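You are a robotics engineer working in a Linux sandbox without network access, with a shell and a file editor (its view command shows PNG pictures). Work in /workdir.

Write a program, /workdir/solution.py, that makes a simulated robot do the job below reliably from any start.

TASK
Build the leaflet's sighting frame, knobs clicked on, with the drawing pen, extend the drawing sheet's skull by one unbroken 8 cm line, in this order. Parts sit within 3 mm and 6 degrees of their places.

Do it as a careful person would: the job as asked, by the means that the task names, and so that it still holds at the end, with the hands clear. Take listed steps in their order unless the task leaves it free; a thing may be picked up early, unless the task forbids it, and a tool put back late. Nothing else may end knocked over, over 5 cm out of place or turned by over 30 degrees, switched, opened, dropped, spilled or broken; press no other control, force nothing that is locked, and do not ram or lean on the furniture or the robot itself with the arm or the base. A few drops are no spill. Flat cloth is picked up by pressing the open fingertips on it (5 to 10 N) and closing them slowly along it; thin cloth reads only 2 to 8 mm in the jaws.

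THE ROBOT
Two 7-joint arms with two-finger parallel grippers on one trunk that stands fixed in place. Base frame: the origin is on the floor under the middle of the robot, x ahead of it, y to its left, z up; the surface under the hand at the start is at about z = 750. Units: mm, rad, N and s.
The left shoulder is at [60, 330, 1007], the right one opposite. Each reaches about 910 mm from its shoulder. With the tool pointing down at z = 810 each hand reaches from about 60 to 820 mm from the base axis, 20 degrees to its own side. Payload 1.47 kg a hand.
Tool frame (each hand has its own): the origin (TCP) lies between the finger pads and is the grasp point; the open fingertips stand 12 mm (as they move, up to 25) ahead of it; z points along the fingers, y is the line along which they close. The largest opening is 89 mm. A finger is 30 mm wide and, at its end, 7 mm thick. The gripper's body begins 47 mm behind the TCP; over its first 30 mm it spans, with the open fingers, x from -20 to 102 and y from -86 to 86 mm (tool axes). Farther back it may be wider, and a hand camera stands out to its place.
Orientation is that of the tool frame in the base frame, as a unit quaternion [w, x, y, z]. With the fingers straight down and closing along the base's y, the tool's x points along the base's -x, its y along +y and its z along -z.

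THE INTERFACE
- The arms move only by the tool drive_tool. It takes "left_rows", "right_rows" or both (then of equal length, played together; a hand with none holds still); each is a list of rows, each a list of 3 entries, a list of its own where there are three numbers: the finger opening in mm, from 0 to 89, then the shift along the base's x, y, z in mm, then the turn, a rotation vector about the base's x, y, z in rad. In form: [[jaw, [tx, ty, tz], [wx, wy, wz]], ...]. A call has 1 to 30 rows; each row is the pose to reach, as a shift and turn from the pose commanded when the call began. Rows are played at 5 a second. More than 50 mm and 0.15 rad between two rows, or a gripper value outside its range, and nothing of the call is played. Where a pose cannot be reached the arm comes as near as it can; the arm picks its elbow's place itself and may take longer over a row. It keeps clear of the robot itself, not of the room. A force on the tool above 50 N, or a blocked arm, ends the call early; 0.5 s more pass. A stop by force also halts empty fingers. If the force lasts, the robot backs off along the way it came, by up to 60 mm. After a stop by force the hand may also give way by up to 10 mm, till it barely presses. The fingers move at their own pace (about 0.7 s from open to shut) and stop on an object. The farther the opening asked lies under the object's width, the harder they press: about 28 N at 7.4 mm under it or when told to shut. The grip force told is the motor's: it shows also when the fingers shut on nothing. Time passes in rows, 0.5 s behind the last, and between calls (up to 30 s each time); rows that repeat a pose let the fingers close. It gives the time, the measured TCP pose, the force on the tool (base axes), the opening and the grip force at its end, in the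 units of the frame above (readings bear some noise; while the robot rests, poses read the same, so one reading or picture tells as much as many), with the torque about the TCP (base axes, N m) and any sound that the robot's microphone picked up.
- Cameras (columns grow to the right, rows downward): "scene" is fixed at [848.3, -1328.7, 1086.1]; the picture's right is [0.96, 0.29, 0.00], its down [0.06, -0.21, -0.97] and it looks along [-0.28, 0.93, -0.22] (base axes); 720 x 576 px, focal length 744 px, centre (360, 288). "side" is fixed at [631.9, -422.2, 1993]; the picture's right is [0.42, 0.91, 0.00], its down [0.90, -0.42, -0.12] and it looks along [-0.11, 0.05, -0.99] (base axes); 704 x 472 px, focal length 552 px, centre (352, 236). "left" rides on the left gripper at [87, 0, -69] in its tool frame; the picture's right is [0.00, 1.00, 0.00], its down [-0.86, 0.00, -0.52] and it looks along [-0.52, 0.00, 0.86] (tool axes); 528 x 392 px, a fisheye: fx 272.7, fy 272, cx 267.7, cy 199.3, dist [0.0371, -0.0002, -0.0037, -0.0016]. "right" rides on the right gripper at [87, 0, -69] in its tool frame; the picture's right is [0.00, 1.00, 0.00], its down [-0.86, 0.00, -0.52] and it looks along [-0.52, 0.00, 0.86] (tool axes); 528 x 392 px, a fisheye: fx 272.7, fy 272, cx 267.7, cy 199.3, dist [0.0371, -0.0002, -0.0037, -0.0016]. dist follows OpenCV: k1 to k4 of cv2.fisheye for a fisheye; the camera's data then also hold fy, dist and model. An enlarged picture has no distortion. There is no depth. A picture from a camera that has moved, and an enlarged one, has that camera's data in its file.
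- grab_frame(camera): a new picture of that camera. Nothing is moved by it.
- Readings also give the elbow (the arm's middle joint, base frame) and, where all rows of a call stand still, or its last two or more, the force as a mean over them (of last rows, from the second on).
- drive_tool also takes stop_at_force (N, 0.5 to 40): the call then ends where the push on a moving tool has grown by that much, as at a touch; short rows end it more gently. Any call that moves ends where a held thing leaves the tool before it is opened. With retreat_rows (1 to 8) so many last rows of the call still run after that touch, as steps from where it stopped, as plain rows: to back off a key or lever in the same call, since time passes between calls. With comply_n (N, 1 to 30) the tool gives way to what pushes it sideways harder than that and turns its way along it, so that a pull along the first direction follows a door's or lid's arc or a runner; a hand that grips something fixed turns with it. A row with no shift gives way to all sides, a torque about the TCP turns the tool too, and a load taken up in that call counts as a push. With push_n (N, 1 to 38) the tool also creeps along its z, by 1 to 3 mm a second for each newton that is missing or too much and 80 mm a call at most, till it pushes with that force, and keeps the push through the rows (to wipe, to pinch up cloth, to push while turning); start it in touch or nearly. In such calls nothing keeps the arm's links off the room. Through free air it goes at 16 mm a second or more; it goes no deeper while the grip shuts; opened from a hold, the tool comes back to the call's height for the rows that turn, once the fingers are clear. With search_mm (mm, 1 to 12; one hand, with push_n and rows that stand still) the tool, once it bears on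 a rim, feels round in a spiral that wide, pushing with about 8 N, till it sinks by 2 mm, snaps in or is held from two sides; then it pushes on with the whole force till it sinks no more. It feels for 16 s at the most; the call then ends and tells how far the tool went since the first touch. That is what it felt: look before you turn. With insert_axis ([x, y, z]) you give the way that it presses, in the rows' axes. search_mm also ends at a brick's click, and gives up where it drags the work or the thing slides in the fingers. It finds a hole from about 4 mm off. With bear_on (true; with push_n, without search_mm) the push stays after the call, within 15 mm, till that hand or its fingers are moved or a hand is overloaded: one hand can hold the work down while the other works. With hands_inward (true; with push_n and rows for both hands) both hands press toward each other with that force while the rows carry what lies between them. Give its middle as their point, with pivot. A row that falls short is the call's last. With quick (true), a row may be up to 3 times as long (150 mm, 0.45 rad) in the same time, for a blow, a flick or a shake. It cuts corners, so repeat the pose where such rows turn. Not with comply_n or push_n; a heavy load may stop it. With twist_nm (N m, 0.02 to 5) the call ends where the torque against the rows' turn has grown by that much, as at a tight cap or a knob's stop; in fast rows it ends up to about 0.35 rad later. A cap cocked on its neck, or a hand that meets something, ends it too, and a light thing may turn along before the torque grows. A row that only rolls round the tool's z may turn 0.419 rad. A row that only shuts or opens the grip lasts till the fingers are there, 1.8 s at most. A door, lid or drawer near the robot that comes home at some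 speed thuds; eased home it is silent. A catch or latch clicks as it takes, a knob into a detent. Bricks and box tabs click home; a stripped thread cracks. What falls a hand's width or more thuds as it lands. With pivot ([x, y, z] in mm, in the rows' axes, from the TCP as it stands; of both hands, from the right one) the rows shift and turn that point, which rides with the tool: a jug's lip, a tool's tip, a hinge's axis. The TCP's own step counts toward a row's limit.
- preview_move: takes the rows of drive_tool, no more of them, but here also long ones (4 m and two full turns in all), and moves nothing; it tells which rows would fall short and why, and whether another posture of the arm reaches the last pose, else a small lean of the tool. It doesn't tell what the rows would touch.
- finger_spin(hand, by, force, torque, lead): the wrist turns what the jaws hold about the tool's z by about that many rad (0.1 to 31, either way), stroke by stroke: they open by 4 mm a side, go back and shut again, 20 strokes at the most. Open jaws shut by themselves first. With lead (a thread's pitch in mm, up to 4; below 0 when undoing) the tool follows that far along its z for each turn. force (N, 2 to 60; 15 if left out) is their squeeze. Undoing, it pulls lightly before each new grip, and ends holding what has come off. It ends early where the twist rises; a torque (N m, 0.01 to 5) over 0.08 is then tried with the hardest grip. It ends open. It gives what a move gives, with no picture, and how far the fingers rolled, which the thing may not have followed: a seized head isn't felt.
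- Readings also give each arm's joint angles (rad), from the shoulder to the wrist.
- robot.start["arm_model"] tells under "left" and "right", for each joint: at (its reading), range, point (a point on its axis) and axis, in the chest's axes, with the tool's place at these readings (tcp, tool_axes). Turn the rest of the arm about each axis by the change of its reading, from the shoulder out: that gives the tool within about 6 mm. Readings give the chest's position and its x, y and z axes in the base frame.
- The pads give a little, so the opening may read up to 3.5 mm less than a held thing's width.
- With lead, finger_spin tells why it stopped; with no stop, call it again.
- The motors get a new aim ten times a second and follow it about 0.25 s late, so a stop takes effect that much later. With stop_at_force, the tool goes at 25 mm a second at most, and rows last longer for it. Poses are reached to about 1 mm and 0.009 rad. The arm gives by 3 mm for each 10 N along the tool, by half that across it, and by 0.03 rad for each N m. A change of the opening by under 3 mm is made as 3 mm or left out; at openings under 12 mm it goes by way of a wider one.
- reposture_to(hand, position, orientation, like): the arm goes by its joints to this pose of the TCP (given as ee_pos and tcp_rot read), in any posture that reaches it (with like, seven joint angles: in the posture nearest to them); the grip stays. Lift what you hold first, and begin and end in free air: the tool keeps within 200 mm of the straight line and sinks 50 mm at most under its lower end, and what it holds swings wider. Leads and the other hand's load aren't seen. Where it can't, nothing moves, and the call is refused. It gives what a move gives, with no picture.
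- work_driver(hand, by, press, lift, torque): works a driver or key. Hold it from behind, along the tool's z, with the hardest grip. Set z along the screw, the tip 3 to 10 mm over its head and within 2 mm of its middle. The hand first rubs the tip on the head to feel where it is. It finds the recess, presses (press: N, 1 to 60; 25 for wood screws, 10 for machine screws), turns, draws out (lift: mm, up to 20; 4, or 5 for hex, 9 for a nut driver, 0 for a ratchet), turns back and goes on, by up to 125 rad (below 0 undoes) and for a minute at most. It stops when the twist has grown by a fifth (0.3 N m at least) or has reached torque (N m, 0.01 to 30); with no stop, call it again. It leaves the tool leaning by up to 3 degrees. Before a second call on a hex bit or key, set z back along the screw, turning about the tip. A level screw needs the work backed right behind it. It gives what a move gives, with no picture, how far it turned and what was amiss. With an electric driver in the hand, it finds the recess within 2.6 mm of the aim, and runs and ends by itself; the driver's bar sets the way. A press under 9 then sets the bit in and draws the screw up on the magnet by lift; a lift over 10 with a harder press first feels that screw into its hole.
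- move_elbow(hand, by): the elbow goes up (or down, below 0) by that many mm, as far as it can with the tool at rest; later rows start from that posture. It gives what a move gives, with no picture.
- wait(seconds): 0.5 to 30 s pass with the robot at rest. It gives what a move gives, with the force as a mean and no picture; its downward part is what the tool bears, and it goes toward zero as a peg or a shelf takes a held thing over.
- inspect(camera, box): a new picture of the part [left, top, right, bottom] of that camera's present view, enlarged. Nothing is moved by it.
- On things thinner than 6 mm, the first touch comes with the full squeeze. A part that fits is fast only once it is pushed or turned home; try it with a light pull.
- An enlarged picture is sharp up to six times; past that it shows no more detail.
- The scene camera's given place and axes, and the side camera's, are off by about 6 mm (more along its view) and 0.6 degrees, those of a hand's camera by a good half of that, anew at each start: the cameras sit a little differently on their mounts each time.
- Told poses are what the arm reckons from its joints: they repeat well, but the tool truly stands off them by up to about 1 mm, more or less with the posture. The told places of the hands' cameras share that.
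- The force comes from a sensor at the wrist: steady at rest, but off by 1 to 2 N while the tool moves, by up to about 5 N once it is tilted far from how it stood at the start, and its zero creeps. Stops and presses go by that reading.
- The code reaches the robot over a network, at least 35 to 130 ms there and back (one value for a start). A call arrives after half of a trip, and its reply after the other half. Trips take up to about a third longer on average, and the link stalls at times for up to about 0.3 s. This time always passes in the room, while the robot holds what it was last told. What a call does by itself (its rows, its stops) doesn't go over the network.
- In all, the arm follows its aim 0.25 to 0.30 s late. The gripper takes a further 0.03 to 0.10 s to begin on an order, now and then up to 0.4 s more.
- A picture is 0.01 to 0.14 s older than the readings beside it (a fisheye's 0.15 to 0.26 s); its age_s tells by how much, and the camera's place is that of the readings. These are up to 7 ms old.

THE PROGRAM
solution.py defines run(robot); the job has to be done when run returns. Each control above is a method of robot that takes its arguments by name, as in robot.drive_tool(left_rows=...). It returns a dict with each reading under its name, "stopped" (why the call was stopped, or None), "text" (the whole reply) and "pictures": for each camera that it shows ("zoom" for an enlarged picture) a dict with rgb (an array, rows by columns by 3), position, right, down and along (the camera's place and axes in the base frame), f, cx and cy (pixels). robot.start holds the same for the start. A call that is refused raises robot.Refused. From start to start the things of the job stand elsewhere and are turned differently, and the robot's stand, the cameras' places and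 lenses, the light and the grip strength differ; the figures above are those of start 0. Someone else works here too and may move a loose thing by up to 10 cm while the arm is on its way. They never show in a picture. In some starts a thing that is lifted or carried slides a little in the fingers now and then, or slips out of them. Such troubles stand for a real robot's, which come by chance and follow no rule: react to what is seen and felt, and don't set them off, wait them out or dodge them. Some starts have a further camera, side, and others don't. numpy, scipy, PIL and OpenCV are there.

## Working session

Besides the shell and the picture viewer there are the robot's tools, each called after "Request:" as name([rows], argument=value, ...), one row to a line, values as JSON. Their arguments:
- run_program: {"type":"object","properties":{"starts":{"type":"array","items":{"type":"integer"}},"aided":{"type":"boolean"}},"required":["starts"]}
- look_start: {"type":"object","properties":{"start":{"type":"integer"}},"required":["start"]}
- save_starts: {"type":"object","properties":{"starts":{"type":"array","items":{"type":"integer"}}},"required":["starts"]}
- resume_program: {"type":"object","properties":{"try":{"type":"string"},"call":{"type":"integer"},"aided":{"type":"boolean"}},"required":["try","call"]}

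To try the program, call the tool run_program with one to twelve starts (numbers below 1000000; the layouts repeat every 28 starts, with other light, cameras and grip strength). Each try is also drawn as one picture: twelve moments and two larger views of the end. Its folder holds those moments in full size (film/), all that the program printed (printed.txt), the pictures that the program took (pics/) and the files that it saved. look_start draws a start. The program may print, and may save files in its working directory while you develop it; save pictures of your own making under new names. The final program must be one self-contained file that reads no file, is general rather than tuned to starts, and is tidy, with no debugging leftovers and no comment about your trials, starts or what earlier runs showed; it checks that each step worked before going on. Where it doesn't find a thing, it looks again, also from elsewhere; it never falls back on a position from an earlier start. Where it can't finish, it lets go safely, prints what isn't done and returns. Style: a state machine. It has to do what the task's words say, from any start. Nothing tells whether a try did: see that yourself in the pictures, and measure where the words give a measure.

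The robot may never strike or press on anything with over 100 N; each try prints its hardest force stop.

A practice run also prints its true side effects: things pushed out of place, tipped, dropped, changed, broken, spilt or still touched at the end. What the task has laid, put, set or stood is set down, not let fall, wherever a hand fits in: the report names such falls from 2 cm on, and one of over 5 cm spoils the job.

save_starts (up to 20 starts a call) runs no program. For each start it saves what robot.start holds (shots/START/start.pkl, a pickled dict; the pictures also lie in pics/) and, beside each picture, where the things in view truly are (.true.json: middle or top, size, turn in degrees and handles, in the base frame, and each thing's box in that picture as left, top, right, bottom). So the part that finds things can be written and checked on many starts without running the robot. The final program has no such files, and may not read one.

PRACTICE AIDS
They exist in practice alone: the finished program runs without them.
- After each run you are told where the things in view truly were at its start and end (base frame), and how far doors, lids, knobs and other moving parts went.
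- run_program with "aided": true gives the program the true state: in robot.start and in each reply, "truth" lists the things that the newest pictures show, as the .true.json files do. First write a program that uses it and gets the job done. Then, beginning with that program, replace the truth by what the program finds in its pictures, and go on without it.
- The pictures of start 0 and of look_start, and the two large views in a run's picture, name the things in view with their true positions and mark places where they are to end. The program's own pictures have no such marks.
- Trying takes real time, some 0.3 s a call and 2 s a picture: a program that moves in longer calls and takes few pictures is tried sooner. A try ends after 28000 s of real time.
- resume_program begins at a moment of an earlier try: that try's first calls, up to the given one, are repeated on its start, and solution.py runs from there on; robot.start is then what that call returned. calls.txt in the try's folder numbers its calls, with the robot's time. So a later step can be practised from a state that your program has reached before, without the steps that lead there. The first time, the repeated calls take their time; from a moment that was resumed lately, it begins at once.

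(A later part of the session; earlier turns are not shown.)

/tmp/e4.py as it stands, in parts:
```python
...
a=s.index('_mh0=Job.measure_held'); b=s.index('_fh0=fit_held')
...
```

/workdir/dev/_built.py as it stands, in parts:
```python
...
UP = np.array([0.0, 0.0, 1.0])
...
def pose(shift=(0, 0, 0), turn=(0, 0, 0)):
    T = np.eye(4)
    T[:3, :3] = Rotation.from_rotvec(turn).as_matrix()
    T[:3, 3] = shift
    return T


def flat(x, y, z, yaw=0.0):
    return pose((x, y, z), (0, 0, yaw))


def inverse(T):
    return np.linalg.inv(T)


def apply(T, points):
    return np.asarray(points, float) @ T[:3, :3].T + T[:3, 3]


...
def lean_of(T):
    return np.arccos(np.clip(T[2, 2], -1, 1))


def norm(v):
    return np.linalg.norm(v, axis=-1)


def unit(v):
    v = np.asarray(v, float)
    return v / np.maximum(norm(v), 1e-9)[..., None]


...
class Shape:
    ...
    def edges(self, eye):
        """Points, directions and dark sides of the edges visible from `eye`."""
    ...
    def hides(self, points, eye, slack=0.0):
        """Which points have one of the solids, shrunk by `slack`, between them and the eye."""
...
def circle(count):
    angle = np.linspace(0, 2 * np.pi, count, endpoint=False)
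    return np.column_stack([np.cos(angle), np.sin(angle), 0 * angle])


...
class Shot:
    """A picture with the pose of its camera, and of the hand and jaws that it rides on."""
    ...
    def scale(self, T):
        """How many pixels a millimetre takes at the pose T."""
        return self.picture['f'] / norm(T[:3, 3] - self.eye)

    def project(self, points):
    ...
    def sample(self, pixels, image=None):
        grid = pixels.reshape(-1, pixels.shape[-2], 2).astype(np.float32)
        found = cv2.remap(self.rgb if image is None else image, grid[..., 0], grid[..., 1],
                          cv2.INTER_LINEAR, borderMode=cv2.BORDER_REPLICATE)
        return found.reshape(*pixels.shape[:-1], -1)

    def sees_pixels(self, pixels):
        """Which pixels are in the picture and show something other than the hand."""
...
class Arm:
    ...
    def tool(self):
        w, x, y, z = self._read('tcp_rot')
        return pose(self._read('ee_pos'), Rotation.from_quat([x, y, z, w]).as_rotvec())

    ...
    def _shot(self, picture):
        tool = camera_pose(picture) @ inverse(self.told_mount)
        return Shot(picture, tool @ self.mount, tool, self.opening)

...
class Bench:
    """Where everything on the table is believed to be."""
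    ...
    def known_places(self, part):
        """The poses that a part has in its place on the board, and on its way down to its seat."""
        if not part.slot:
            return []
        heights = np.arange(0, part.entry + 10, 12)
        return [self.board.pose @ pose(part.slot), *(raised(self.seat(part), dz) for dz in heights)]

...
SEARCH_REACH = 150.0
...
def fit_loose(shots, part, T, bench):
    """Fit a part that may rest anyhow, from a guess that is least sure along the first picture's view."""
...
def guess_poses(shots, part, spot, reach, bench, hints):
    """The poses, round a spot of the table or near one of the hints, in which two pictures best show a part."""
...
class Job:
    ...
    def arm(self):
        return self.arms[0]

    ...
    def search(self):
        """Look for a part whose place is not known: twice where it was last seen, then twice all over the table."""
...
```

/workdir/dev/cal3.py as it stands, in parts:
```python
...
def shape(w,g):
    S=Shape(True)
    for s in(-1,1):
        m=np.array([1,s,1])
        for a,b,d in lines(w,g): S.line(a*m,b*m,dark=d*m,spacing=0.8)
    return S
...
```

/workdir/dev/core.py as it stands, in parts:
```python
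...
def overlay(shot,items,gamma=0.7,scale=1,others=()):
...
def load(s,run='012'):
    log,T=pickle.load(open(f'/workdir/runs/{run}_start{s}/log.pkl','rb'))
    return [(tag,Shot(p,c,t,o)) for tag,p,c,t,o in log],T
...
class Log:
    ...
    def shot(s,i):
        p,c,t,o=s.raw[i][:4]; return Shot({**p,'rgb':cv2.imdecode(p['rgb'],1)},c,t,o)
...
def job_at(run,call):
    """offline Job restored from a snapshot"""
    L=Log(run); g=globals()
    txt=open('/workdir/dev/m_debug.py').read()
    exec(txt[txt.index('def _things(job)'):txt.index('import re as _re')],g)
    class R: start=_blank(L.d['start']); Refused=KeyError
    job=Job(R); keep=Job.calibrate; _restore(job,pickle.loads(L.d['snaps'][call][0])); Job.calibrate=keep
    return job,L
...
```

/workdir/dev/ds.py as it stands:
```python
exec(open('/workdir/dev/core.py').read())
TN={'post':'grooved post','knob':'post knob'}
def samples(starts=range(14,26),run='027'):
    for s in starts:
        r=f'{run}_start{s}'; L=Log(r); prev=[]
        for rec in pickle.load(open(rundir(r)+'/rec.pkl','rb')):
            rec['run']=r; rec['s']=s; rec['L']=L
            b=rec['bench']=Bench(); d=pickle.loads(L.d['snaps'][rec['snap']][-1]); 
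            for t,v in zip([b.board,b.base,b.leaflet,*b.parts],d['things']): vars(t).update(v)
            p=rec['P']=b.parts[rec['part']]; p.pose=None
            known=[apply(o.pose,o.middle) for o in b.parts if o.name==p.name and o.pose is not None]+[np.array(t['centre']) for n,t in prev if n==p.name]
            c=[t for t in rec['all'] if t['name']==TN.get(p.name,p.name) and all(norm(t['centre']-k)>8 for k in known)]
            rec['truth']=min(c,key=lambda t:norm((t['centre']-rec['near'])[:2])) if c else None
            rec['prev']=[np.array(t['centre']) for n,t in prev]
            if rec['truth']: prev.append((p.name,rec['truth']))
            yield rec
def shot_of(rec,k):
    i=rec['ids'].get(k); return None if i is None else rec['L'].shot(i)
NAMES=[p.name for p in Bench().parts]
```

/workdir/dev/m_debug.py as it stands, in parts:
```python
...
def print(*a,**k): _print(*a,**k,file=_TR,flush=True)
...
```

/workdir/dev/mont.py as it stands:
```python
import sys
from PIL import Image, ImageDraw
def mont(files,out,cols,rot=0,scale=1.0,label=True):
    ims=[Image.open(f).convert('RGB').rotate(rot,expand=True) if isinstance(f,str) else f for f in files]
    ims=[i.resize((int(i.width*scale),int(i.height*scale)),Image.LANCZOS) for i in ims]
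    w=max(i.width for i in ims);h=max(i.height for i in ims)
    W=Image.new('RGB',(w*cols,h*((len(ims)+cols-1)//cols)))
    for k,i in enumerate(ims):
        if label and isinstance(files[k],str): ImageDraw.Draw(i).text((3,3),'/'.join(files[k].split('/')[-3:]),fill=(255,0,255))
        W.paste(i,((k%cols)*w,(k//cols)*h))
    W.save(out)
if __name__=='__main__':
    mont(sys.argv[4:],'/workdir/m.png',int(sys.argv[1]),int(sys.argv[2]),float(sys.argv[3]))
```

```bash
cd /workdir && export OMP_NUM_THREADS=1 OPENBLAS_NUM_THREADS=1 && grep "== \(choose\|approach\)" runs/049_start109/trace.txt | tr '\n' ' '; cat > dev/k109.py <<'EOF'
exec(open('/workdir/dev/core.py').read())
import re
call=int(re.search(r'approach knob @(\d+)',open('/workdir/runs/049_start109/trace.txt').read()).group(1))
job,L=job_at('049_start109',call); bench=job.bench; knob=bench.parts[5]; knob.pose=None
A={a.side:a for a in job.arms}
def pic(n,side,opening=88.8):
    f=f'/workdir/runs/048_start109/pics/{n:03d}_zoom.png'
    p=json.load(open(f[:-4]+'.json')); p['rgb']=cv2.imread(f)[...,::-1].copy()
    s=A[side]._shot(p); s.opening=opening; return s
def show(f): return f'ev={f.evidence:.2f} s={f.support:.2f} w={f.weakest:.2f} v={f.in_view:.1f} tone={f.tone:.2f} at={apply(f.pose,knob.middle).round(1)} tilt={np.degrees(lean_of(f.pose)):.0f} axis={f.pose[:3,2].round(2)}'
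if __name__=='__main__':
    side=job.arm.side; print(side); ims=[]
    wide=guess_poses([pic(224,side),pic(226,side)],knob,np.array([340,0,750.]),SEARCH_REACH,bench,bench.known_places(knob))
    for f in wide[:3]: print(show(f))
    sh=[pic(228,side),pic(233,side)]
    close=guess_poses(sh,knob,np.r_[wide[0].pose[:2,3],750.],12,bench,[wide[0].pose])
    for f in close[:3]: print(show(f))
    ims+=[overlay(s,[(close[0].pose,knob.shape,(0,255,0))]) for s in sh+[pic(235,side)]]
    sh=[pic(358,side),pic(360,side)]
    wide=guess_poses(sh,knob,np.array([440,-166,750.]),SEARCH_REACH,bench,bench.known_places(knob))
    for f in wide[:4]: print(show(f))
    ims+=[overlay(s,[(wide[0].pose,knob.shape,(0,255,0))]) for s in sh+[pic(363,side)]]
    mont(ims,'/workdir/m.png',3)
EOF
rm -f m.png; python dev/k109.py
```

```text
  == choose  @14   == approach post @25   == choose post @57   == approach post @57   == choose post @81   == approach bottom rail @81   == choose bottom rail @108   == approach grid pane @108   == choose grid pane @130   == approach top rail @130   == choose top rail @154   == approach knob @154   == choose knob @186   == approach knob @186   == choose knob @220   == approach sight rod @220   == choose sight rod @246   == approach sight sleeve @246   == choose sight sleeve @267   == approach peep sight @267   == choose peep sight @294   == choose drawing pen @306   == approach drawing pen @314   == choose drawing pen @379 right
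ev=0.75 s=0.75 w=0.70 v=1.0 tone=0.98 at=[339.5  -7.6 778.3] tilt=11 axis=[0.19 0.07 0.98]
ev=0.08 s=0.26 w=0.21 v=0.7 tone=0.00 at=[385.3  27.2 782.9] tilt=172 axis=[ 0.1   0.09 -0.99]
ev=0.04 s=0.18 w=0.07 v=0.8 tone=0.00 at=[358.   24.6 777.6] tilt=137 axis=[-0.67 -0.13 -0.73]
ev=0.53 s=0.53 w=0.45 v=1.0 tone=0.96 at=[339.2  -7.4 778. ] tilt=17 axis=[0.28 0.11 0.96]
ev=0.05 s=0.15 w=0.10 v=1.0 tone=0.00 at=[350.6 -17.1 779.4] tilt=179 axis=[-0.01  0.01 -1.  ]
ev=0.04 s=0.24 w=0.09 v=1.0 tone=0.01 at=[345.8   0.4 789.6] tilt=82 axis=[0.63 0.77 0.14]
ev=0.18 s=0.48 w=0.24 v=0.3 tone=0.86 at=[ 430.7 -203.   774.1] tilt=3 axis=[ 0.04 -0.02  1.  ]
ev=0.08 s=0.24 w=0.16 v=1.0 tone=0.02 at=[ 439.2 -159.1  919. ] tilt=1 axis=[-0.03  0.    1.  ]
ev=0.06 s=0.18 w=0.11 v=1.0 tone=0.03 at=[ 438.7 -164.6  943.9] tilt=4 axis=[-0.07  0.04  1.  ]
ev=0.00 s=0.08 w=0.00 v=0.5 tone=0.00 at=[ 412.1 -212.7  786.2] tilt=108 axis=[ 0.93 -0.21 -0.31]
```

View /workdir/m.png

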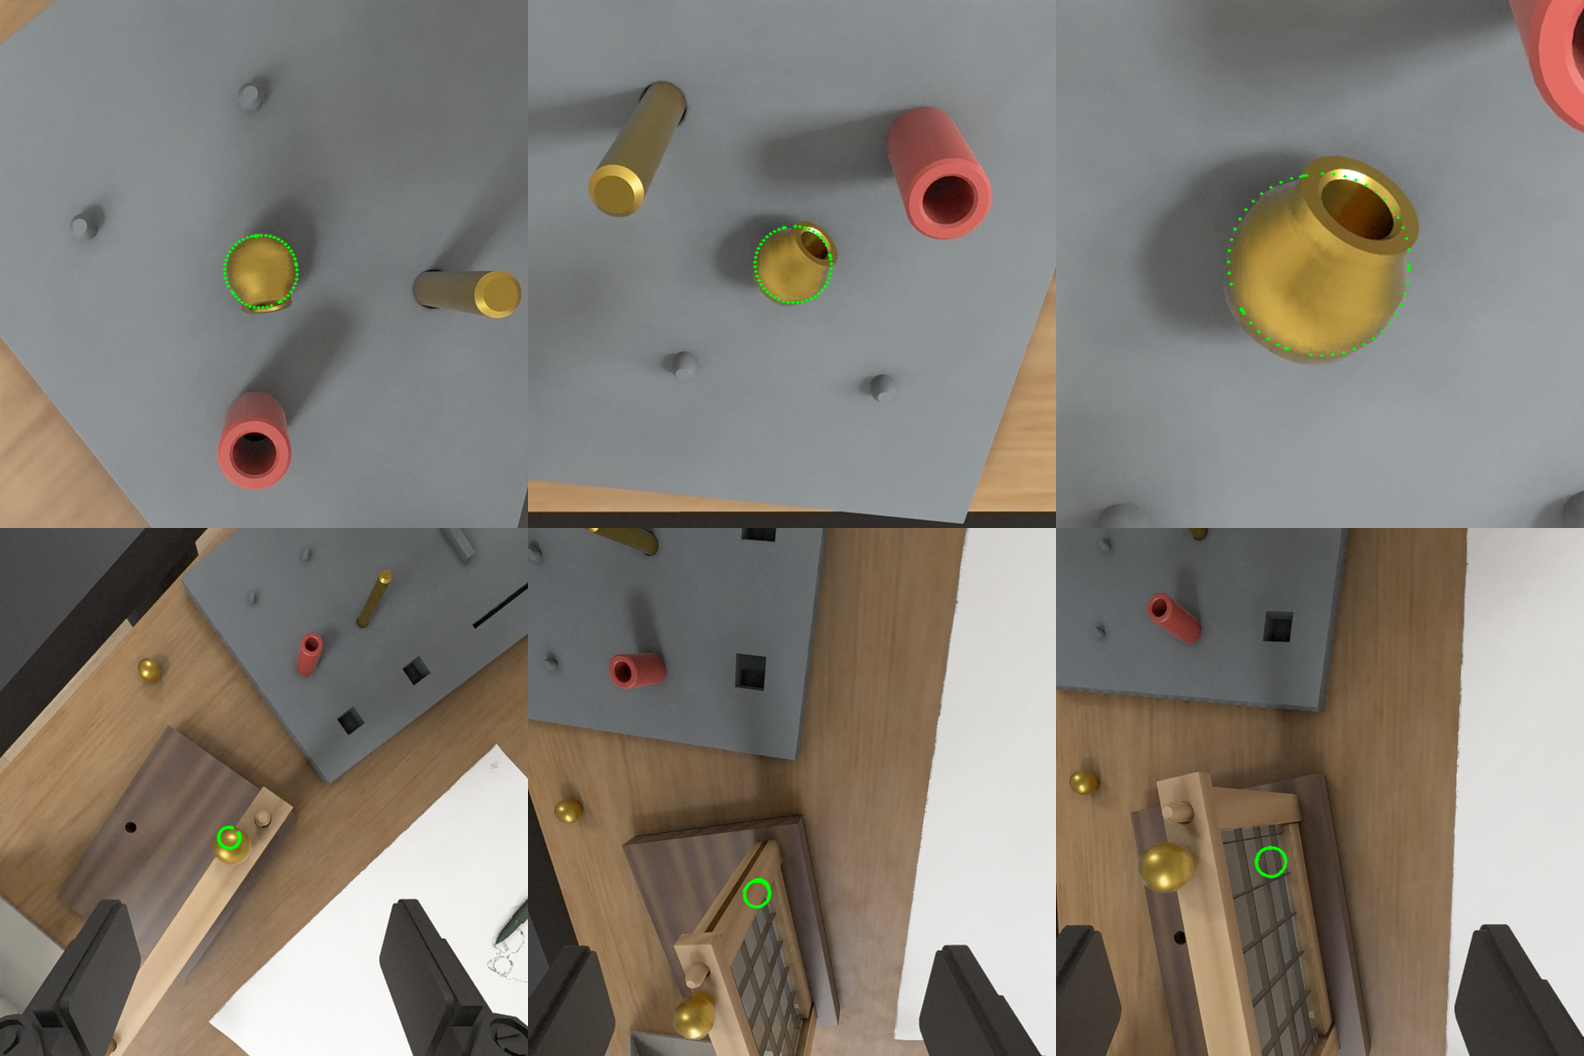

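```bash
cd /workdir && export OMP_NUM_THREADS=1 OPENBLAS_NUM_THREADS=1 && cat > dev/kds.py <<'EOF'
# collects knob picture pairs (close search pairs, examine pairs) from all logs -> dev/knobs.pkl
exec(open('/workdir/dev/k109.py').read().split("if __name__")[0])
def pack(s): return ({**s.picture,'rgb':cv2.imencode('.png',np.asarray(s.picture['rgb'],np.uint8))[1]},s.camera,s.tool,s.opening)
out=[dict(kind='loose',run='048_start109',shots=[pack(pic(228,'right')),pack(pic(233,'right'))],pose=flat(339.2,-7.4,768))]
for d in sorted(glob.glob('/workdir/runs/0[2-4]*')):
    if not os.path.exists(d+'/trace.txt') or not os.path.exists(d+'/log.pkl'): continue
    t=open(d+'/trace.txt').read()
    if 'search knob' not in t and 'examine knob' not in t: continue
    run=os.path.basename(d); L=Log(run)
    for m in re.finditer(r'(guess|examined)#(\d+) (r12 )?(ev=([\d.]+))?',t):
        i=int(m.group(2))
        if i>=len(L.fits): continue
        f=L.fits[i]
        if f['name']!='knob' or m.group(1)=='guess' and (not m.group(3) or float(m.group(5) or 1)<0.35): continue
        out.append(dict(kind='loose' if m.group(1)=='guess' else 'held',run=run,i=i,shots=[L.raw[k][:4] for k in f['shots']],pose=f['pose'],guess=f['guess'],support=f['support']))
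pickle.dump(out,open('/workdir/dev/knobs.pkl','wb'))
print(len(out),sum(o['kind']=='held' for o in out))
print([(o['run'][:3]+o['run'][9:],o['kind'][0],round(np.degrees(lean_of(o['pose']))),round(o.get('support',0),2)) for o in out])
EOF
python dev/kds.py 2>&1 | sed 's/np.float64//g; s/[ ()]//g' | cut -c1-3000
```

```text
244
['048109','l',0,0,'0284','l',78,0.46,'0284','l',78,0.43,'0284','l',83,0.48,'0284','l',84,0.54,'0284','l',1,0.45,'0284','l',3,0.47,'0284','l',6,0.44,'0284','l',7,0.46,'02931','l',6,0.51,'02931','l',2,0.53,'02931','l',3,0.53,'02931','l',5,0.56,'03341','h',0,0.85,'03341','h',0,0.87,'03540','h',0,0.85,'04447','l',12,0.57,'04447','h',52,0.63,'04447','l',84,0.45,'04447','l',82,0.49,'04447','l',84,0.45,'04447','l',81,0.55,'04576','l',10,0.48,'04576','l',85,0.6]
```

```bash
cd /workdir && export OMP_NUM_THREADS=1 OPENBLAS_NUM_THREADS=1 && cat > /tmp/a.py <<'EOF'
exec(open('/workdir/dev/ds.py').read())
out=[o for o in pickle.load(open('/workdir/dev/knobs.pkl','rb')) if not o['run'].startswith('027')]
for rec in samples():
    if rec['P'].name=='knob' and rec['truth'] and rec['ids'].get('C') is not None and rec['ids'].get('D') is not None:
        out.append(dict(kind='loose',run=rec['run'],shots=[rec['L'].raw[rec['ids'][k]][:4] for k in 'CD'],pose=flat(*(np.array(rec['truth']['centre'])-10*UP)),truth=rec['truth']))
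print(len(out)); print(out[-1]['truth'])
pickle.dump(out,open('/workdir/dev/knobs.pkl','wb'))
print([o['truth'].get('tilt') for o in out if 'truth' in o])
EOF
python /tmp/a.py; cat > dev/kv.py <<'EOF'
exec(open('/workdir/dev/core.py').read())
DS=pickle.load(open('/workdir/dev/knobs.pkl','rb')); bench=Bench(); knob=bench.parts[5]
def shots_of(o): return [Shot({**p,'rgb':cv2.imdecode(p['rgb'],1)},c,t,w) for p,c,t,w in o['shots']]
def crop(s,T,n=130,mark=True,text=''):
    u=s.project(apply(T,knob.middle)); r=16*s.scale(T); k=n/(2*r)
    M=np.array([[k,0,-k*(u[0]-r)],[0,k,-k*(u[1]-r)]]); im=cv2.warpAffine((255*(s.rgb/255)**.75).astype(np.uint8),M,(n,n),flags=cv2.INTER_CUBIC)
    if mark:
        P=apply(T,knob.shape.edges(apply(inverse(T),s.eye))[0])
        for x,y in s.project(P)*k+M[:,2]: cv2.circle(im,(int(x*16),int(y*16)),9,(0,255,0),-1,cv2.LINE_AA,4)
    cv2.putText(im,text,(1,11),0,.4,(255,0,255)); return Image.fromarray(im)
if __name__=='__main__':
    mont([crop(s,o['pose'],mark='truth' not in o,text=str(i)*(k==0)) for i,o in enumerate(DS) for k,s in enumerate(shots_of(o))],'/workdir/m.png',12)
EOF
rm -f m.png; python dev/kv.py
```

```text
24Traceback (most recent call last):
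  File "/tmp/a.py", line 6, in <module>
    print(len(out)); print(out[-1]['truth'])
                           ~~~~~~~^^^^^^^^^
KeyError: 'truth'
```

View /workdir/m.png

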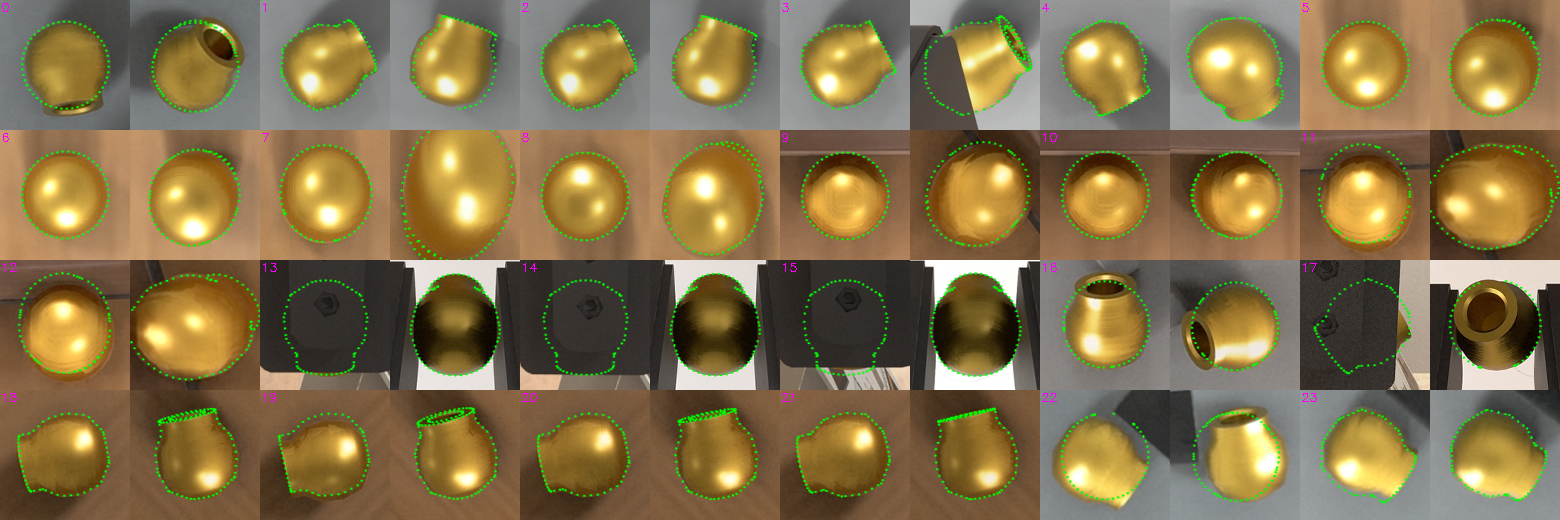

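```bash
cd /workdir && export OMP_NUM_THREADS=1 OPENBLAS_NUM_THREADS=1 && cat > /tmp/a.py <<'EOF'
exec(open('/workdir/dev/ds.py').read())
for rec in samples():
    if rec['P'].name=='knob': print(rec['run'],rec['ids'],rec['truth'] and {k:rec['truth'][k] for k in rec['truth'] if k in('centre','tilt','size')})
EOF
python /tmp/a.py | cut -c1-200; cat dev/h_data.py | head -60; cat dev/h_try.py
```

```text
027_start14 {'A': 26, 'B': 27} {'centre': [306.0, 130.0, 777.0], 'size': [20.0, 19.0, 20.0], 'tilt': 85}
027_start14 {'A': 29, 'B': 30} {'centre': [528.0, -71.0, 759.0], 'size': [20.0, 19.0, 20.0], 'tilt': 85}
027_start15 {'A': 26, 'B': 27} {'centre': [318.0, -22.0, 777.0], 'size': [20.0, 19.0, 20.0], 'tilt': 84}
027_start15 {'A': 29, 'B': 30} {'centre': [435.0, -208.0, 781.0], 'size': [20.0, 19.0, 20.0], 'tilt': 85}
027_start16 {'A': 26, 'B': 27} {'centre': [291.0, -1.0, 777.0], 'size': [20.0, 19.0, 20.0], 'tilt': 84}
027_start16 {'A': 29, 'B': 30} {'centre': [409.0, -9.0, 778.0], 'size': [20.0, 19.0, 20.0], 'tilt': 0}
027_start17 {'A': 26, 'B': 27} {'centre': [360.0, -32.0, 778.0], 'size': [20.0, 19.0, 20.0], 'tilt': 0}
027_start17 {'A': 29, 'B': 30} {'centre': [378.0, -117.0, 777.0], 'size': [20.0, 19.0, 20.0], 'tilt': 84}
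027_start18 {'A': 26, 'B': 27} {'centre': [186.0, 32.0, 56.0], 'size': [20.0, 19.0, 20.0], 'tilt': 0}
027_start18 {'A': 29, 'B': 30} {'centre': [200.0, -177.0, 9.0], 'size': [20.0, 19.0, 20.0], 'tilt': 84}
027_start19 {'A': 24, 'B': 25} {'centre': [312.0, 66.0, 777.0], 'size': [20.0, 19.0, 20.0], 'tilt': 85}
027_start19 {'A': 27, 'B': 28} {'centre': [291.0, -102.0, 759.0], 'size': [20.0, 19.0, 20.0], 'tilt': 84}
027_start20 {'A': 24, 'B': 25} {'centre': [305.0, -26.0, 778.0], 'size': [20.0, 19.0, 20.0], 'tilt': 0}
027_start20 {'A': 27, 'B': None} {'centre': [819.0, 530.0, 9.0], 'size': [20.0, 19.0, 20.0], 'tilt': 85}
027_start21 {'A': 26, 'B': 27} {'centre': [319.0, -11.0, 778.0], 'size': [20.0, 19.0, 20.0], 'tilt': 0}
027_start21 {'A': 29, 'B': 30} {'centre': [398.0, -161.0, 760.0], 'size': [20.0, 19.0, 20.0], 'tilt': 0}
027_start22 {'A': 26, 'B': 27} {'centre': [361.0, 62.0, 777.0], 'size': [20.0, 19.0, 20.0], 'tilt': 84}
027_start22 {'A': 29, 'B': None} {'centre': [273.0, -222.0, 782.0], 'size': [20.0, 19.0, 20.0], 'tilt': 0}
027_start23 {'A': 26, 'B': 27} {'centre': [288.0, 72.0, 778.0], 'size': [20.0, 19.0, 20.0], 'tilt': 180}
027_start24 {'A': 26, 'B': 27} {'centre': [387.0, 62.0, 778.0], 'size': [20.0, 19.0, 20.0], 'tilt': 0}
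027_start24 {'A': 29, 'B': 30} {'centre': [420.0, -356.0, 763.0], 'size': [20.0, 19.0, 20.0], 'tilt': 0}
027_start25 {'A': 26, 'B': 27} {'centre': [302.0, 26.0, 778.0], 'size': [20.0, 19.0, 20.0], 'tilt': 0}
027_start25 {'A': 29, 'B': 30} {'centre': [291.0, -199.0, 760.0], 'size': [20.0, 19.0, 20.0], 'tilt': 180}

_REC=[]
def _hook(job):
    _seed(job); k0=_RNG[0].choice([0,0,2,2,3,3,4,5,5,7]); print('k0',k0)
    _WANT[0]=lambda job: job.bench.parts.index(job.part)>=k0 and job._st.startswith(('carry','read_sk'))
    rec0=Job.recover
    def recover(self):
        arm,part,bench=self.arm,self.part,self.bench
        _DROP[0]=None
        if part is None: return rec0(self)
        dropped=arm.part and arm.opening<1.5
        if arm.part and not dropped: return rec0(self)
        rec0(self); part.pose=None
        if dropped:
            old={k for k in _TRUTH}; n0=_N[0]; ids={}
            _SNAPS.setdefault(_N[0],[]).append(_snap(self,'survey'))
            try:
                near=np.r_[part.last_seen[:2],TABLE_Z]
                self.take_turn(min(self.arms,key=lambda a: norm(near-a.shoulder)-100*(a is self.arm)))
                a=self.view(square(near,150),340); ids['A']=a and a._id
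                others=bench.screens()
                sl=min(circle(8)*0.5,key=lambda s: hidden_share(part,pose(near),s,others)+0.001*norm(near+300*s-self.arm.shoulder)/10)
                b=self.view(square(near,150),340,slant=sl); ids['B']=b and b._id
                nm={'post':'grooved post','knob':'post knob'}.get(part.name,part.name)
                new=[t for k,(n,t) in _TRUTH.items() if k[0]==nm and n>n0 and all(norm(np.subtract(k[1],o[1]))>3 for o in old if o[0]==nm)]
                t=new[-1] if new else None
                print('  ** TRUTH',t and {k:v for k,v in t.items() if k!='box'})
                if t:
                    c=np.array(t['centre']); pts=square(c,part.size+12)
                    for tag,s in (('C',(0,0,0)),('D',sl)):
                        v=self.view(pts,260,slant=s); ids[tag]=v and v._id
                _REC.append(dict(part=bench.parts.index(part),near=near,ids=ids,truth=t,snap=n0,all=[t for n,t in _TRUTH.values() if n>n0]))
                _pk.dump(_REC,open('rec.pkl','wb'))
            except Trouble as e: print('  !! data',e)
        part.done=True
        return self.choose
    Job.recover=recover
    def search(self):
        self.part.done=True; return self.choose
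    Job.search=search
    align0=Job.align
    def align(self):
        if self.bench.parts.index(self.part)>=k0:
            _DROP[0]=0; self.arm.move(raised(self.arm.aim,5))
        return align0(self)
    Job.align=align

def _hook(job):
    _seed(job); todo={i for i in range(11) if _RNG[0].uniform()<_PDROP.get(i,_PDROP['*'])}; print('will drop',todo)
    def want(job):
        i=job.bench.parts.index(job.part)
        if i in todo and job._st.startswith(('carry','read_sk')):
            todo.discard(i); return True
    _WANT[0]=want
    align0=Job.align
    def align(self):
        _DROP[0]=None
        return align0(self)
    align.__name__='align'; Job.align=align
```

```bash
cd /workdir && export OMP_NUM_THREADS=1 OPENBLAS_NUM_THREADS=1 && cat > /tmp/a.py <<'EOF'
exec(open('/workdir/dev/k109.py').read().split("if __name__")[0])
def pack(s): return ({**s.picture,'rgb':cv2.imencode('.png',np.asarray(s.picture['rgb'],np.uint8))[1]},s.camera,s.tool,s.opening)
out=pickle.load(open('/workdir/dev/knobs.pkl','rb'))[:24]
# held pair of 048_109
own=pic(264,'right',19.6); side=pic(263,'left'); T=own.tool@inverse(knob.grips[0])
out.append(dict(kind='held',run='048_start109',shots=[pack(side),pack(own)],pose=T,guess=T))
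out.append(dict(kind='near',run='048_start109',shots=[pack(pic(235,'right'))],pose=flat(339.2,-7.4,768)))
for run in('028_start4','044_start47','045_start76'):
    Lg=Log(run)
    for f in Lg.fits:
        if f['name']=='knob' and f['state'].startswith('approach') and lean_of(f['pose'])>1: out.append(dict(kind='near',run=run,shots=[Lg.raw[k][:4] for k in f['shots']],pose=f['pose'],support=f['support']))
n=len(out)
exec(open('/workdir/dev/ds.py').read())
for rec in samples():
    if rec['P'].name=='knob' and rec['truth']['centre'][2]>700 and rec['ids'].get('B') is not None:
        out.append(dict(kind='wide',run=rec['run'],shots=[rec['L'].raw[rec['ids'][k]][:4] for k in 'AB'],pose=flat(*(np.array(rec['truth']['centre'])-10*UP)),truth=rec['truth']))
pickle.dump(out,open('/workdir/dev/knobs.pkl','wb')); print(n,len(out))
exec(open('/workdir/dev/kv.py').read().split("if __name__")[0])
mont([crop(s,o['pose'],380,text=f"{i} {o.get('support',0):.2f}") for i,o in enumerate(DS) if o['kind']=='near' for s in shots_of(o)][:8],'/workdir/m.png',4)
EOF
rm -f m.png; python /tmp/a.py
```

```text
33 52
```

View /workdir/m.png

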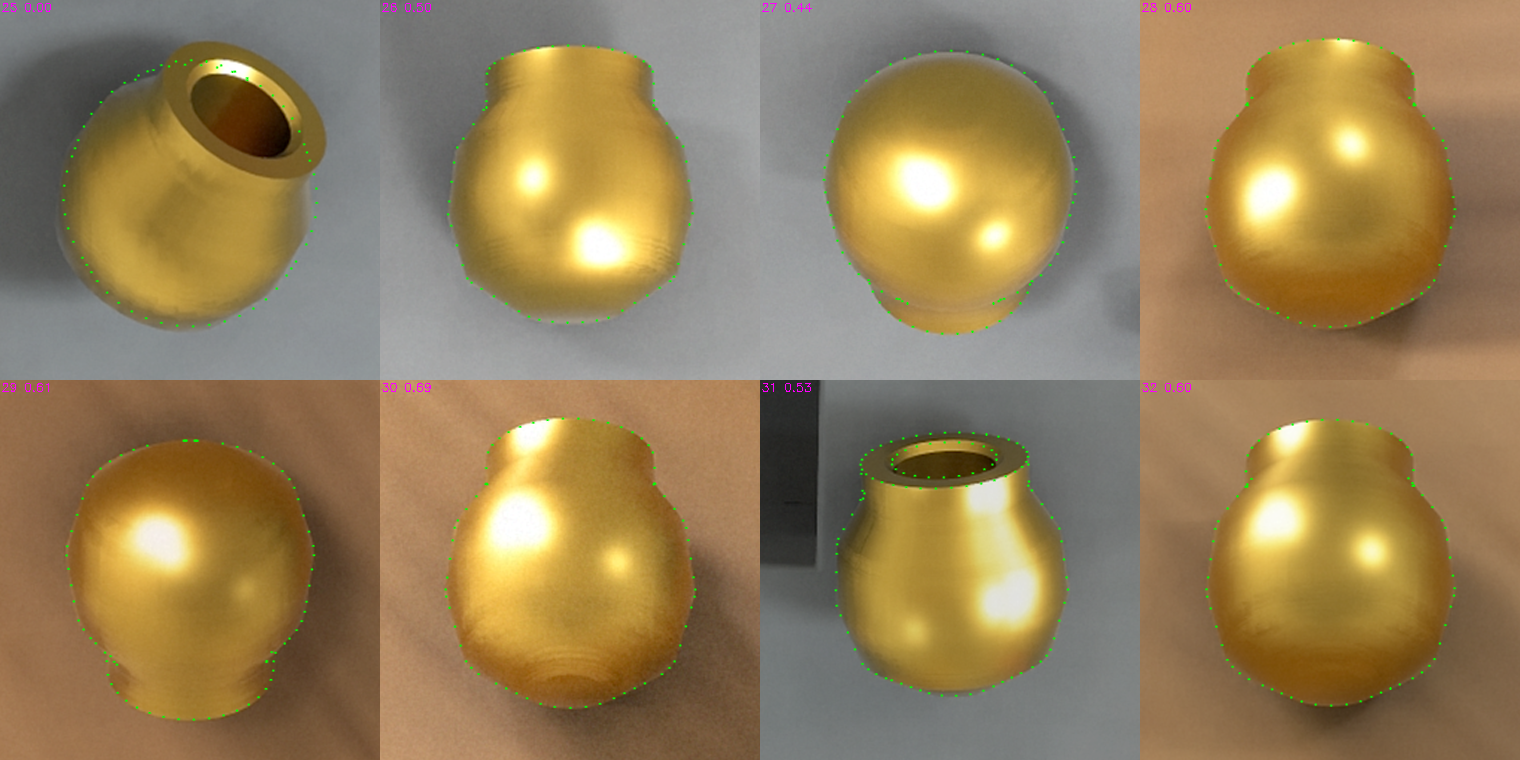

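```bash
cd /workdir && export OMP_NUM_THREADS=1 OPENBLAS_NUM_THREADS=1 && cat > dev/kt.py <<'EOF'
exec(open('/workdir/dev/kv.py').read().split("if __name__")[0])
def tumbled(part,T,n=12):
    c=apply(T,part.middle); out=[]
    for rest in (*part.rests,*part.leans):
        for yaw in np.arange(0,2*np.pi,7 if abs(rest[2,2])>.99 else 2*np.pi/n):
            out.append(flat(*c,yaw)@rest@pose(-part.middle))
    return out
if __name__=='__main__':
    R={}
    for i,o in enumerate(DS):
        if o['kind'] not in ('loose','wide') or i%2!=int(sys.argv[1]): continue
        sh=shots_of(o); t=time.time()
        fits=sorted((fit_loose(sh,knob,T,bench) for T in tumbled(knob,o['pose'])),key=lambda f:-f.support)
        d=[]
        for f in fits:
            if all(f.pose[:3,2]@g.pose[:3,2]<.87 for g in d): d.append(f)
        R[i]=[(f.pose,f.support,f.evidence) for f in fits]
        print(i,o['kind'],o.get('truth',{}).get('tilt'),' '.join(f'{np.degrees(lean_of(f.pose)):.0f}:{f.support:.2f}' for f in d[:4]),f'{time.time()-t:.0f}s')
    pickle.dump(R,open(f'/tmp/kt{sys.argv[1]}.pkl','wb'))
EOF
(python dev/kt.py 0 > /tmp/o0 & python dev/kt.py 1 > /tmp/o1; wait); sort -n /tmp/o0 /tmp/o1
```

```text
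0 loose None 106:0.52 8:0.51 76:0.42 91:0.42 4s
1 loose None 81:0.52 9:0.40 93:0.32 78:0.31 5s
2 loose None 81:0.52 11:0.40 93:0.36 87:0.29 5s
3 loose None 83:0.54 9:0.44 97:0.41 95:0.36 4s
4 loose None 85:0.73 5:0.48 88:0.33 81:0.32 4s
5 loose None 1:0.57 179:0.38 87:0.33 77:0.32 4s
6 loose None 1:0.58 178:0.39 83:0.32 78:0.30 5s
7 loose None 1:0.53 114:0.36 176:0.33 82:0.32 4s
8 loose None 0:0.53 114:0.35 177:0.34 84:0.32 4s
9 loose None 9:0.48 176:0.42 87:0.41 78:0.38 4s
10 loose None 2:0.53 178:0.47 97:0.42 89:0.36 4s
11 loose None 6:0.54 64:0.50 79:0.44 77:0.44 4s
12 loose None 2:0.55 80:0.44 112:0.43 73:0.43 4s
16 loose None 8:0.55 84:0.52 77:0.45 88:0.42 4s
18 loose None 84:0.46 9:0.43 82:0.38 95:0.37 4s
19 loose None 82:0.48 13:0.47 89:0.38 87:0.38 4s
20 loose None 86:0.53 8:0.42 105:0.36 81:0.34 4s
21 loose None 83:0.58 5:0.42 81:0.37 103:0.35 4s
22 loose None 93:0.47 101:0.46 3:0.45 82:0.43 4s
23 loose None 84:0.61 83:0.50 98:0.40 106:0.39 4s
33 wide 85 11:0.76 98:0.71 86:0.69 89:0.60 4s
34 wide 85 5:0.63 85:0.59 91:0.57 103:0.55 4s
35 wide 84 4:0.75 78:0.71 84:0.63 91:0.61 4s
36 wide 85 84:0.69 12:0.64 81:0.61 91:0.56 3s
37 wide 84 80:0.71 5:0.70 88:0.63 95:0.59 4s
38 wide 0 7:0.79 95:0.73 108:0.72 96:0.69 2s
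39 wide 0 13:0.74 87:0.59 94:0.57 96:0.57 4s
40 wide 84 5:0.71 83:0.58 97:0.56 112:0.55 4s
41 wide 85 7:0.74 101:0.60 88:0.60 89:0.59 4s
42 wide 84 4:0.64 91:0.63 84:0.57 73:0.55 4s
43 wide 0 10:0.74 73:0.62 116:0.57 113:0.57 4s
44 wide 0 10:0.71 94:0.56 92:0.54 86:0.53 4s
45 wide 0 11:0.64 89:0.61 100:0.57 102:0.56 4s
46 wide 84 14:0.68 73:0.65 103:0.62 87:0.56 4s
47 wide 180 8:0.65 175:0.58 92:0.53 80:0.52 4s
48 wide 0 9:0.73 95:0.57 92:0.56 86:0.56 5s
49 wide 0 9:0.63 92:0.51 107:0.50 80:0.49 4s
50 wide 0 11:0.70 104:0.59 98:0.56 85:0.53 4s
51 wide 180 5:0.59 92:0.52 176:0.49 103:0.49 4s
```

```bash
cd /workdir && export OMP_NUM_THREADS=1 OPENBLAS_NUM_THREADS=1 && cat > dev/kr.py <<'EOF'
exec(open('/workdir/dev/kt.py').read().split("if __name__")[0])
def maps_of(shot,part,T):
    middle=apply(T,part.middle); steps=np.arange(-20,20.1,0.5)
    frame=pose(middle,np.pi*unit(UP+unit(shot.eye-middle)))
    backdrop=apply(frame,np.stack(np.meshgrid(steps,steps,-15),-1)[:,:,0])
    pixels=shot.project(backdrop)
    logs=np.log(shot.sample(pixels,shot.smooth)+10)
    tint,light=logs@part.tint,logs[...,1]
    brass=np.clip((tint-np.median(tint[::80]))/0.2-1,-1,1)
    light=light-np.median(light[25:-25,25:-25])
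    brass=np.where(light>0.35,np.maximum(brass,0),brass)
    dark=np.clip(-light/0.5-1,-1,1)
    return backdrop,np.float32(np.dstack([brass,dark])*shot.sees_pixels(pixels)[...,None])
def match(shot,part,poses):
    backdrop,maps=maps_of(shot,part,poses[0]); out=[]
    for T in poses:
        points,eye=apply(inverse(T),backdrop[6:-6,6:-6]),apply(inverse(T),shot.eye)
        foot=points+(eye-points)*points[...,2:]/(points[...,2:]-eye[2])
        out.append(cv2.matchTemplate(maps,np.float32(np.dstack([part.shape.hides(points,eye),(norm(foot)<4.2)&(eye[2]<0)])),cv2.TM_CCORR).max()/4)
    return np.array(out)
if __name__=='__main__':
    ims=[]
    for i,o in enumerate(DS):
        if o['kind'] not in sys.argv[1:]: continue
        sh=shots_of(o); t=time.time(); P=tumbled(knob,o['pose'],36)
        sc=sum(match(s,knob,P) for s in sh); d=[]
        for k in np.argsort(-sc):
            if all(P[k][:3,2]@P[j][:3,2]<.87 for j in d): d.append(k)
        print(i,o['kind'],o.get('truth',{}).get('tilt'),f'{sc[d[0]]:.0f}',' '.join(f'{np.degrees(lean_of(P[k])):.0f}:{sc[k]-sc[d[0]]:.0f}' for k in d[:4]),f'{time.time()-t:.1f}s')
        for k,s in enumerate(sh):
            m=maps_of(s,knob,P[0])[1]
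            ims+=[crop(s,P[d[0]],100,text=str(i)),Image.fromarray(cv2.resize(np.dstack([m[...,0],m[...,0],m[...,1]])*127+127,(100,100)).astype(np.uint8))]
    mont(ims,'/workdir/m.png',16)
EOF
rm -f m.png; python dev/kr.py loose held near | paste - - 
```

```text
Traceback (most recent call last):
  File "/workdir/dev/kr.py", line 1, in <module>
    exec(open('/workdir/dev/kt.py').read().split("if __name__")[0])
    ~~~~^^^^^^^^^^^^^^^^^^^^^^^^^^^^^^^^^^^^^^^^^^^^^^^^^^^^^^^^^^^
  File "<string>", line 1
    exec(open('/workdir/dev/kv.py').read().split("
                                                 ^
SyntaxError: unterminated string literal (detected at line 1)
```

View /workdir/m.png

```text
The path /workdir/m.png does not exist. Please provide a valid path.
```

```bash
cd /workdir && export OMP_NUM_THREADS=1 OPENBLAS_NUM_THREADS=1 && sed -i '1s/.*/exec(open("\/workdir\/dev\/kt.py").read().rsplit("if __name__",1)[0])/' dev/kr.py; rm -f m.png; python dev/kr.py loose held near | paste - - 
```

```text
0 loose None 750 107:0 84:-61 84:-68 84:-69 1.5s	1 loose None 724 84:0 84:-56 107:-57 84:-62 1.5s
2 loose None 717 84:0 107:-60 84:-60 84:-64 1.5s	3 loose None 546 84:0 107:-42 84:-47 0:-51 1.5s
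4 loose None 729 84:0 107:-62 84:-63 0:-70 1.5s	5 loose None 648 0:0 84:-55 84:-64 84:-65 1.5s
6 loose None 644 0:0 84:-59 84:-65 84:-67 1.5s	7 loose None 669 0:0 84:-38 107:-47 107:-55 1.5s
8 loose None 680 0:0 84:-54 107:-55 107:-58 1.5s	9 loose None 682 0:0 84:-4 146:-6 107:-9 1.5s
10 loose None 658 107:0 0:-6 84:-20 84:-39 1.5s	11 loose None 758 84:0 84:-13 0:-19 84:-25 1.5s
12 loose None 758 84:0 84:-17 0:-21 84:-23 1.4s	13 held None -49 0:0 84:-2 107:-10 146:-18 1.5s
14 held None -66 0:0 84:-1 107:-10 146:-16 1.5s	15 held None -19 0:0 84:-6 107:-12 146:-19 1.5s
16 loose None 689 107:0 146:-39 84:-40 84:-60 1.5s	17 held None 13 84:0 84:-12 84:-20 84:-20 1.5s
18 loose None 735 84:0 84:-47 107:-49 84:-60 1.5s	19 loose None 718 84:0 107:-47 84:-56 84:-62 1.5s
20 loose None 733 84:0 84:-50 107:-50 84:-60 1.5s	21 loose None 739 84:0 84:-49 107:-51 84:-60 1.5s
22 loose None 697 84:0 107:-54 84:-56 84:-57 1.5s	23 loose None 729 84:0 107:-37 84:-52 84:-54 1.5s
24 held None -105 84:0 84:-8 84:-13 0:-14 1.5s	25 near None 394 107:0 84:-46 84:-53 84:-58 0.7s
26 near None 375 84:0 107:-31 107:-36 84:-37 0.8s	27 near None 345 84:0 146:-16 107:-23 0:-24 0.8s
28 near None 387 84:0 84:-34 107:-34 107:-37 0.7s	29 near None 361 84:0 107:-19 107:-28 0:-28 0.7s
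30 near None 361 84:0 0:-23 84:-24 107:-24 0.8s	31 near None 366 84:0 0:-34 84:-40 107:-40 0.8s
32 near None 373 84:0 0:-24 107:-24 84:-25 0.7s	
```

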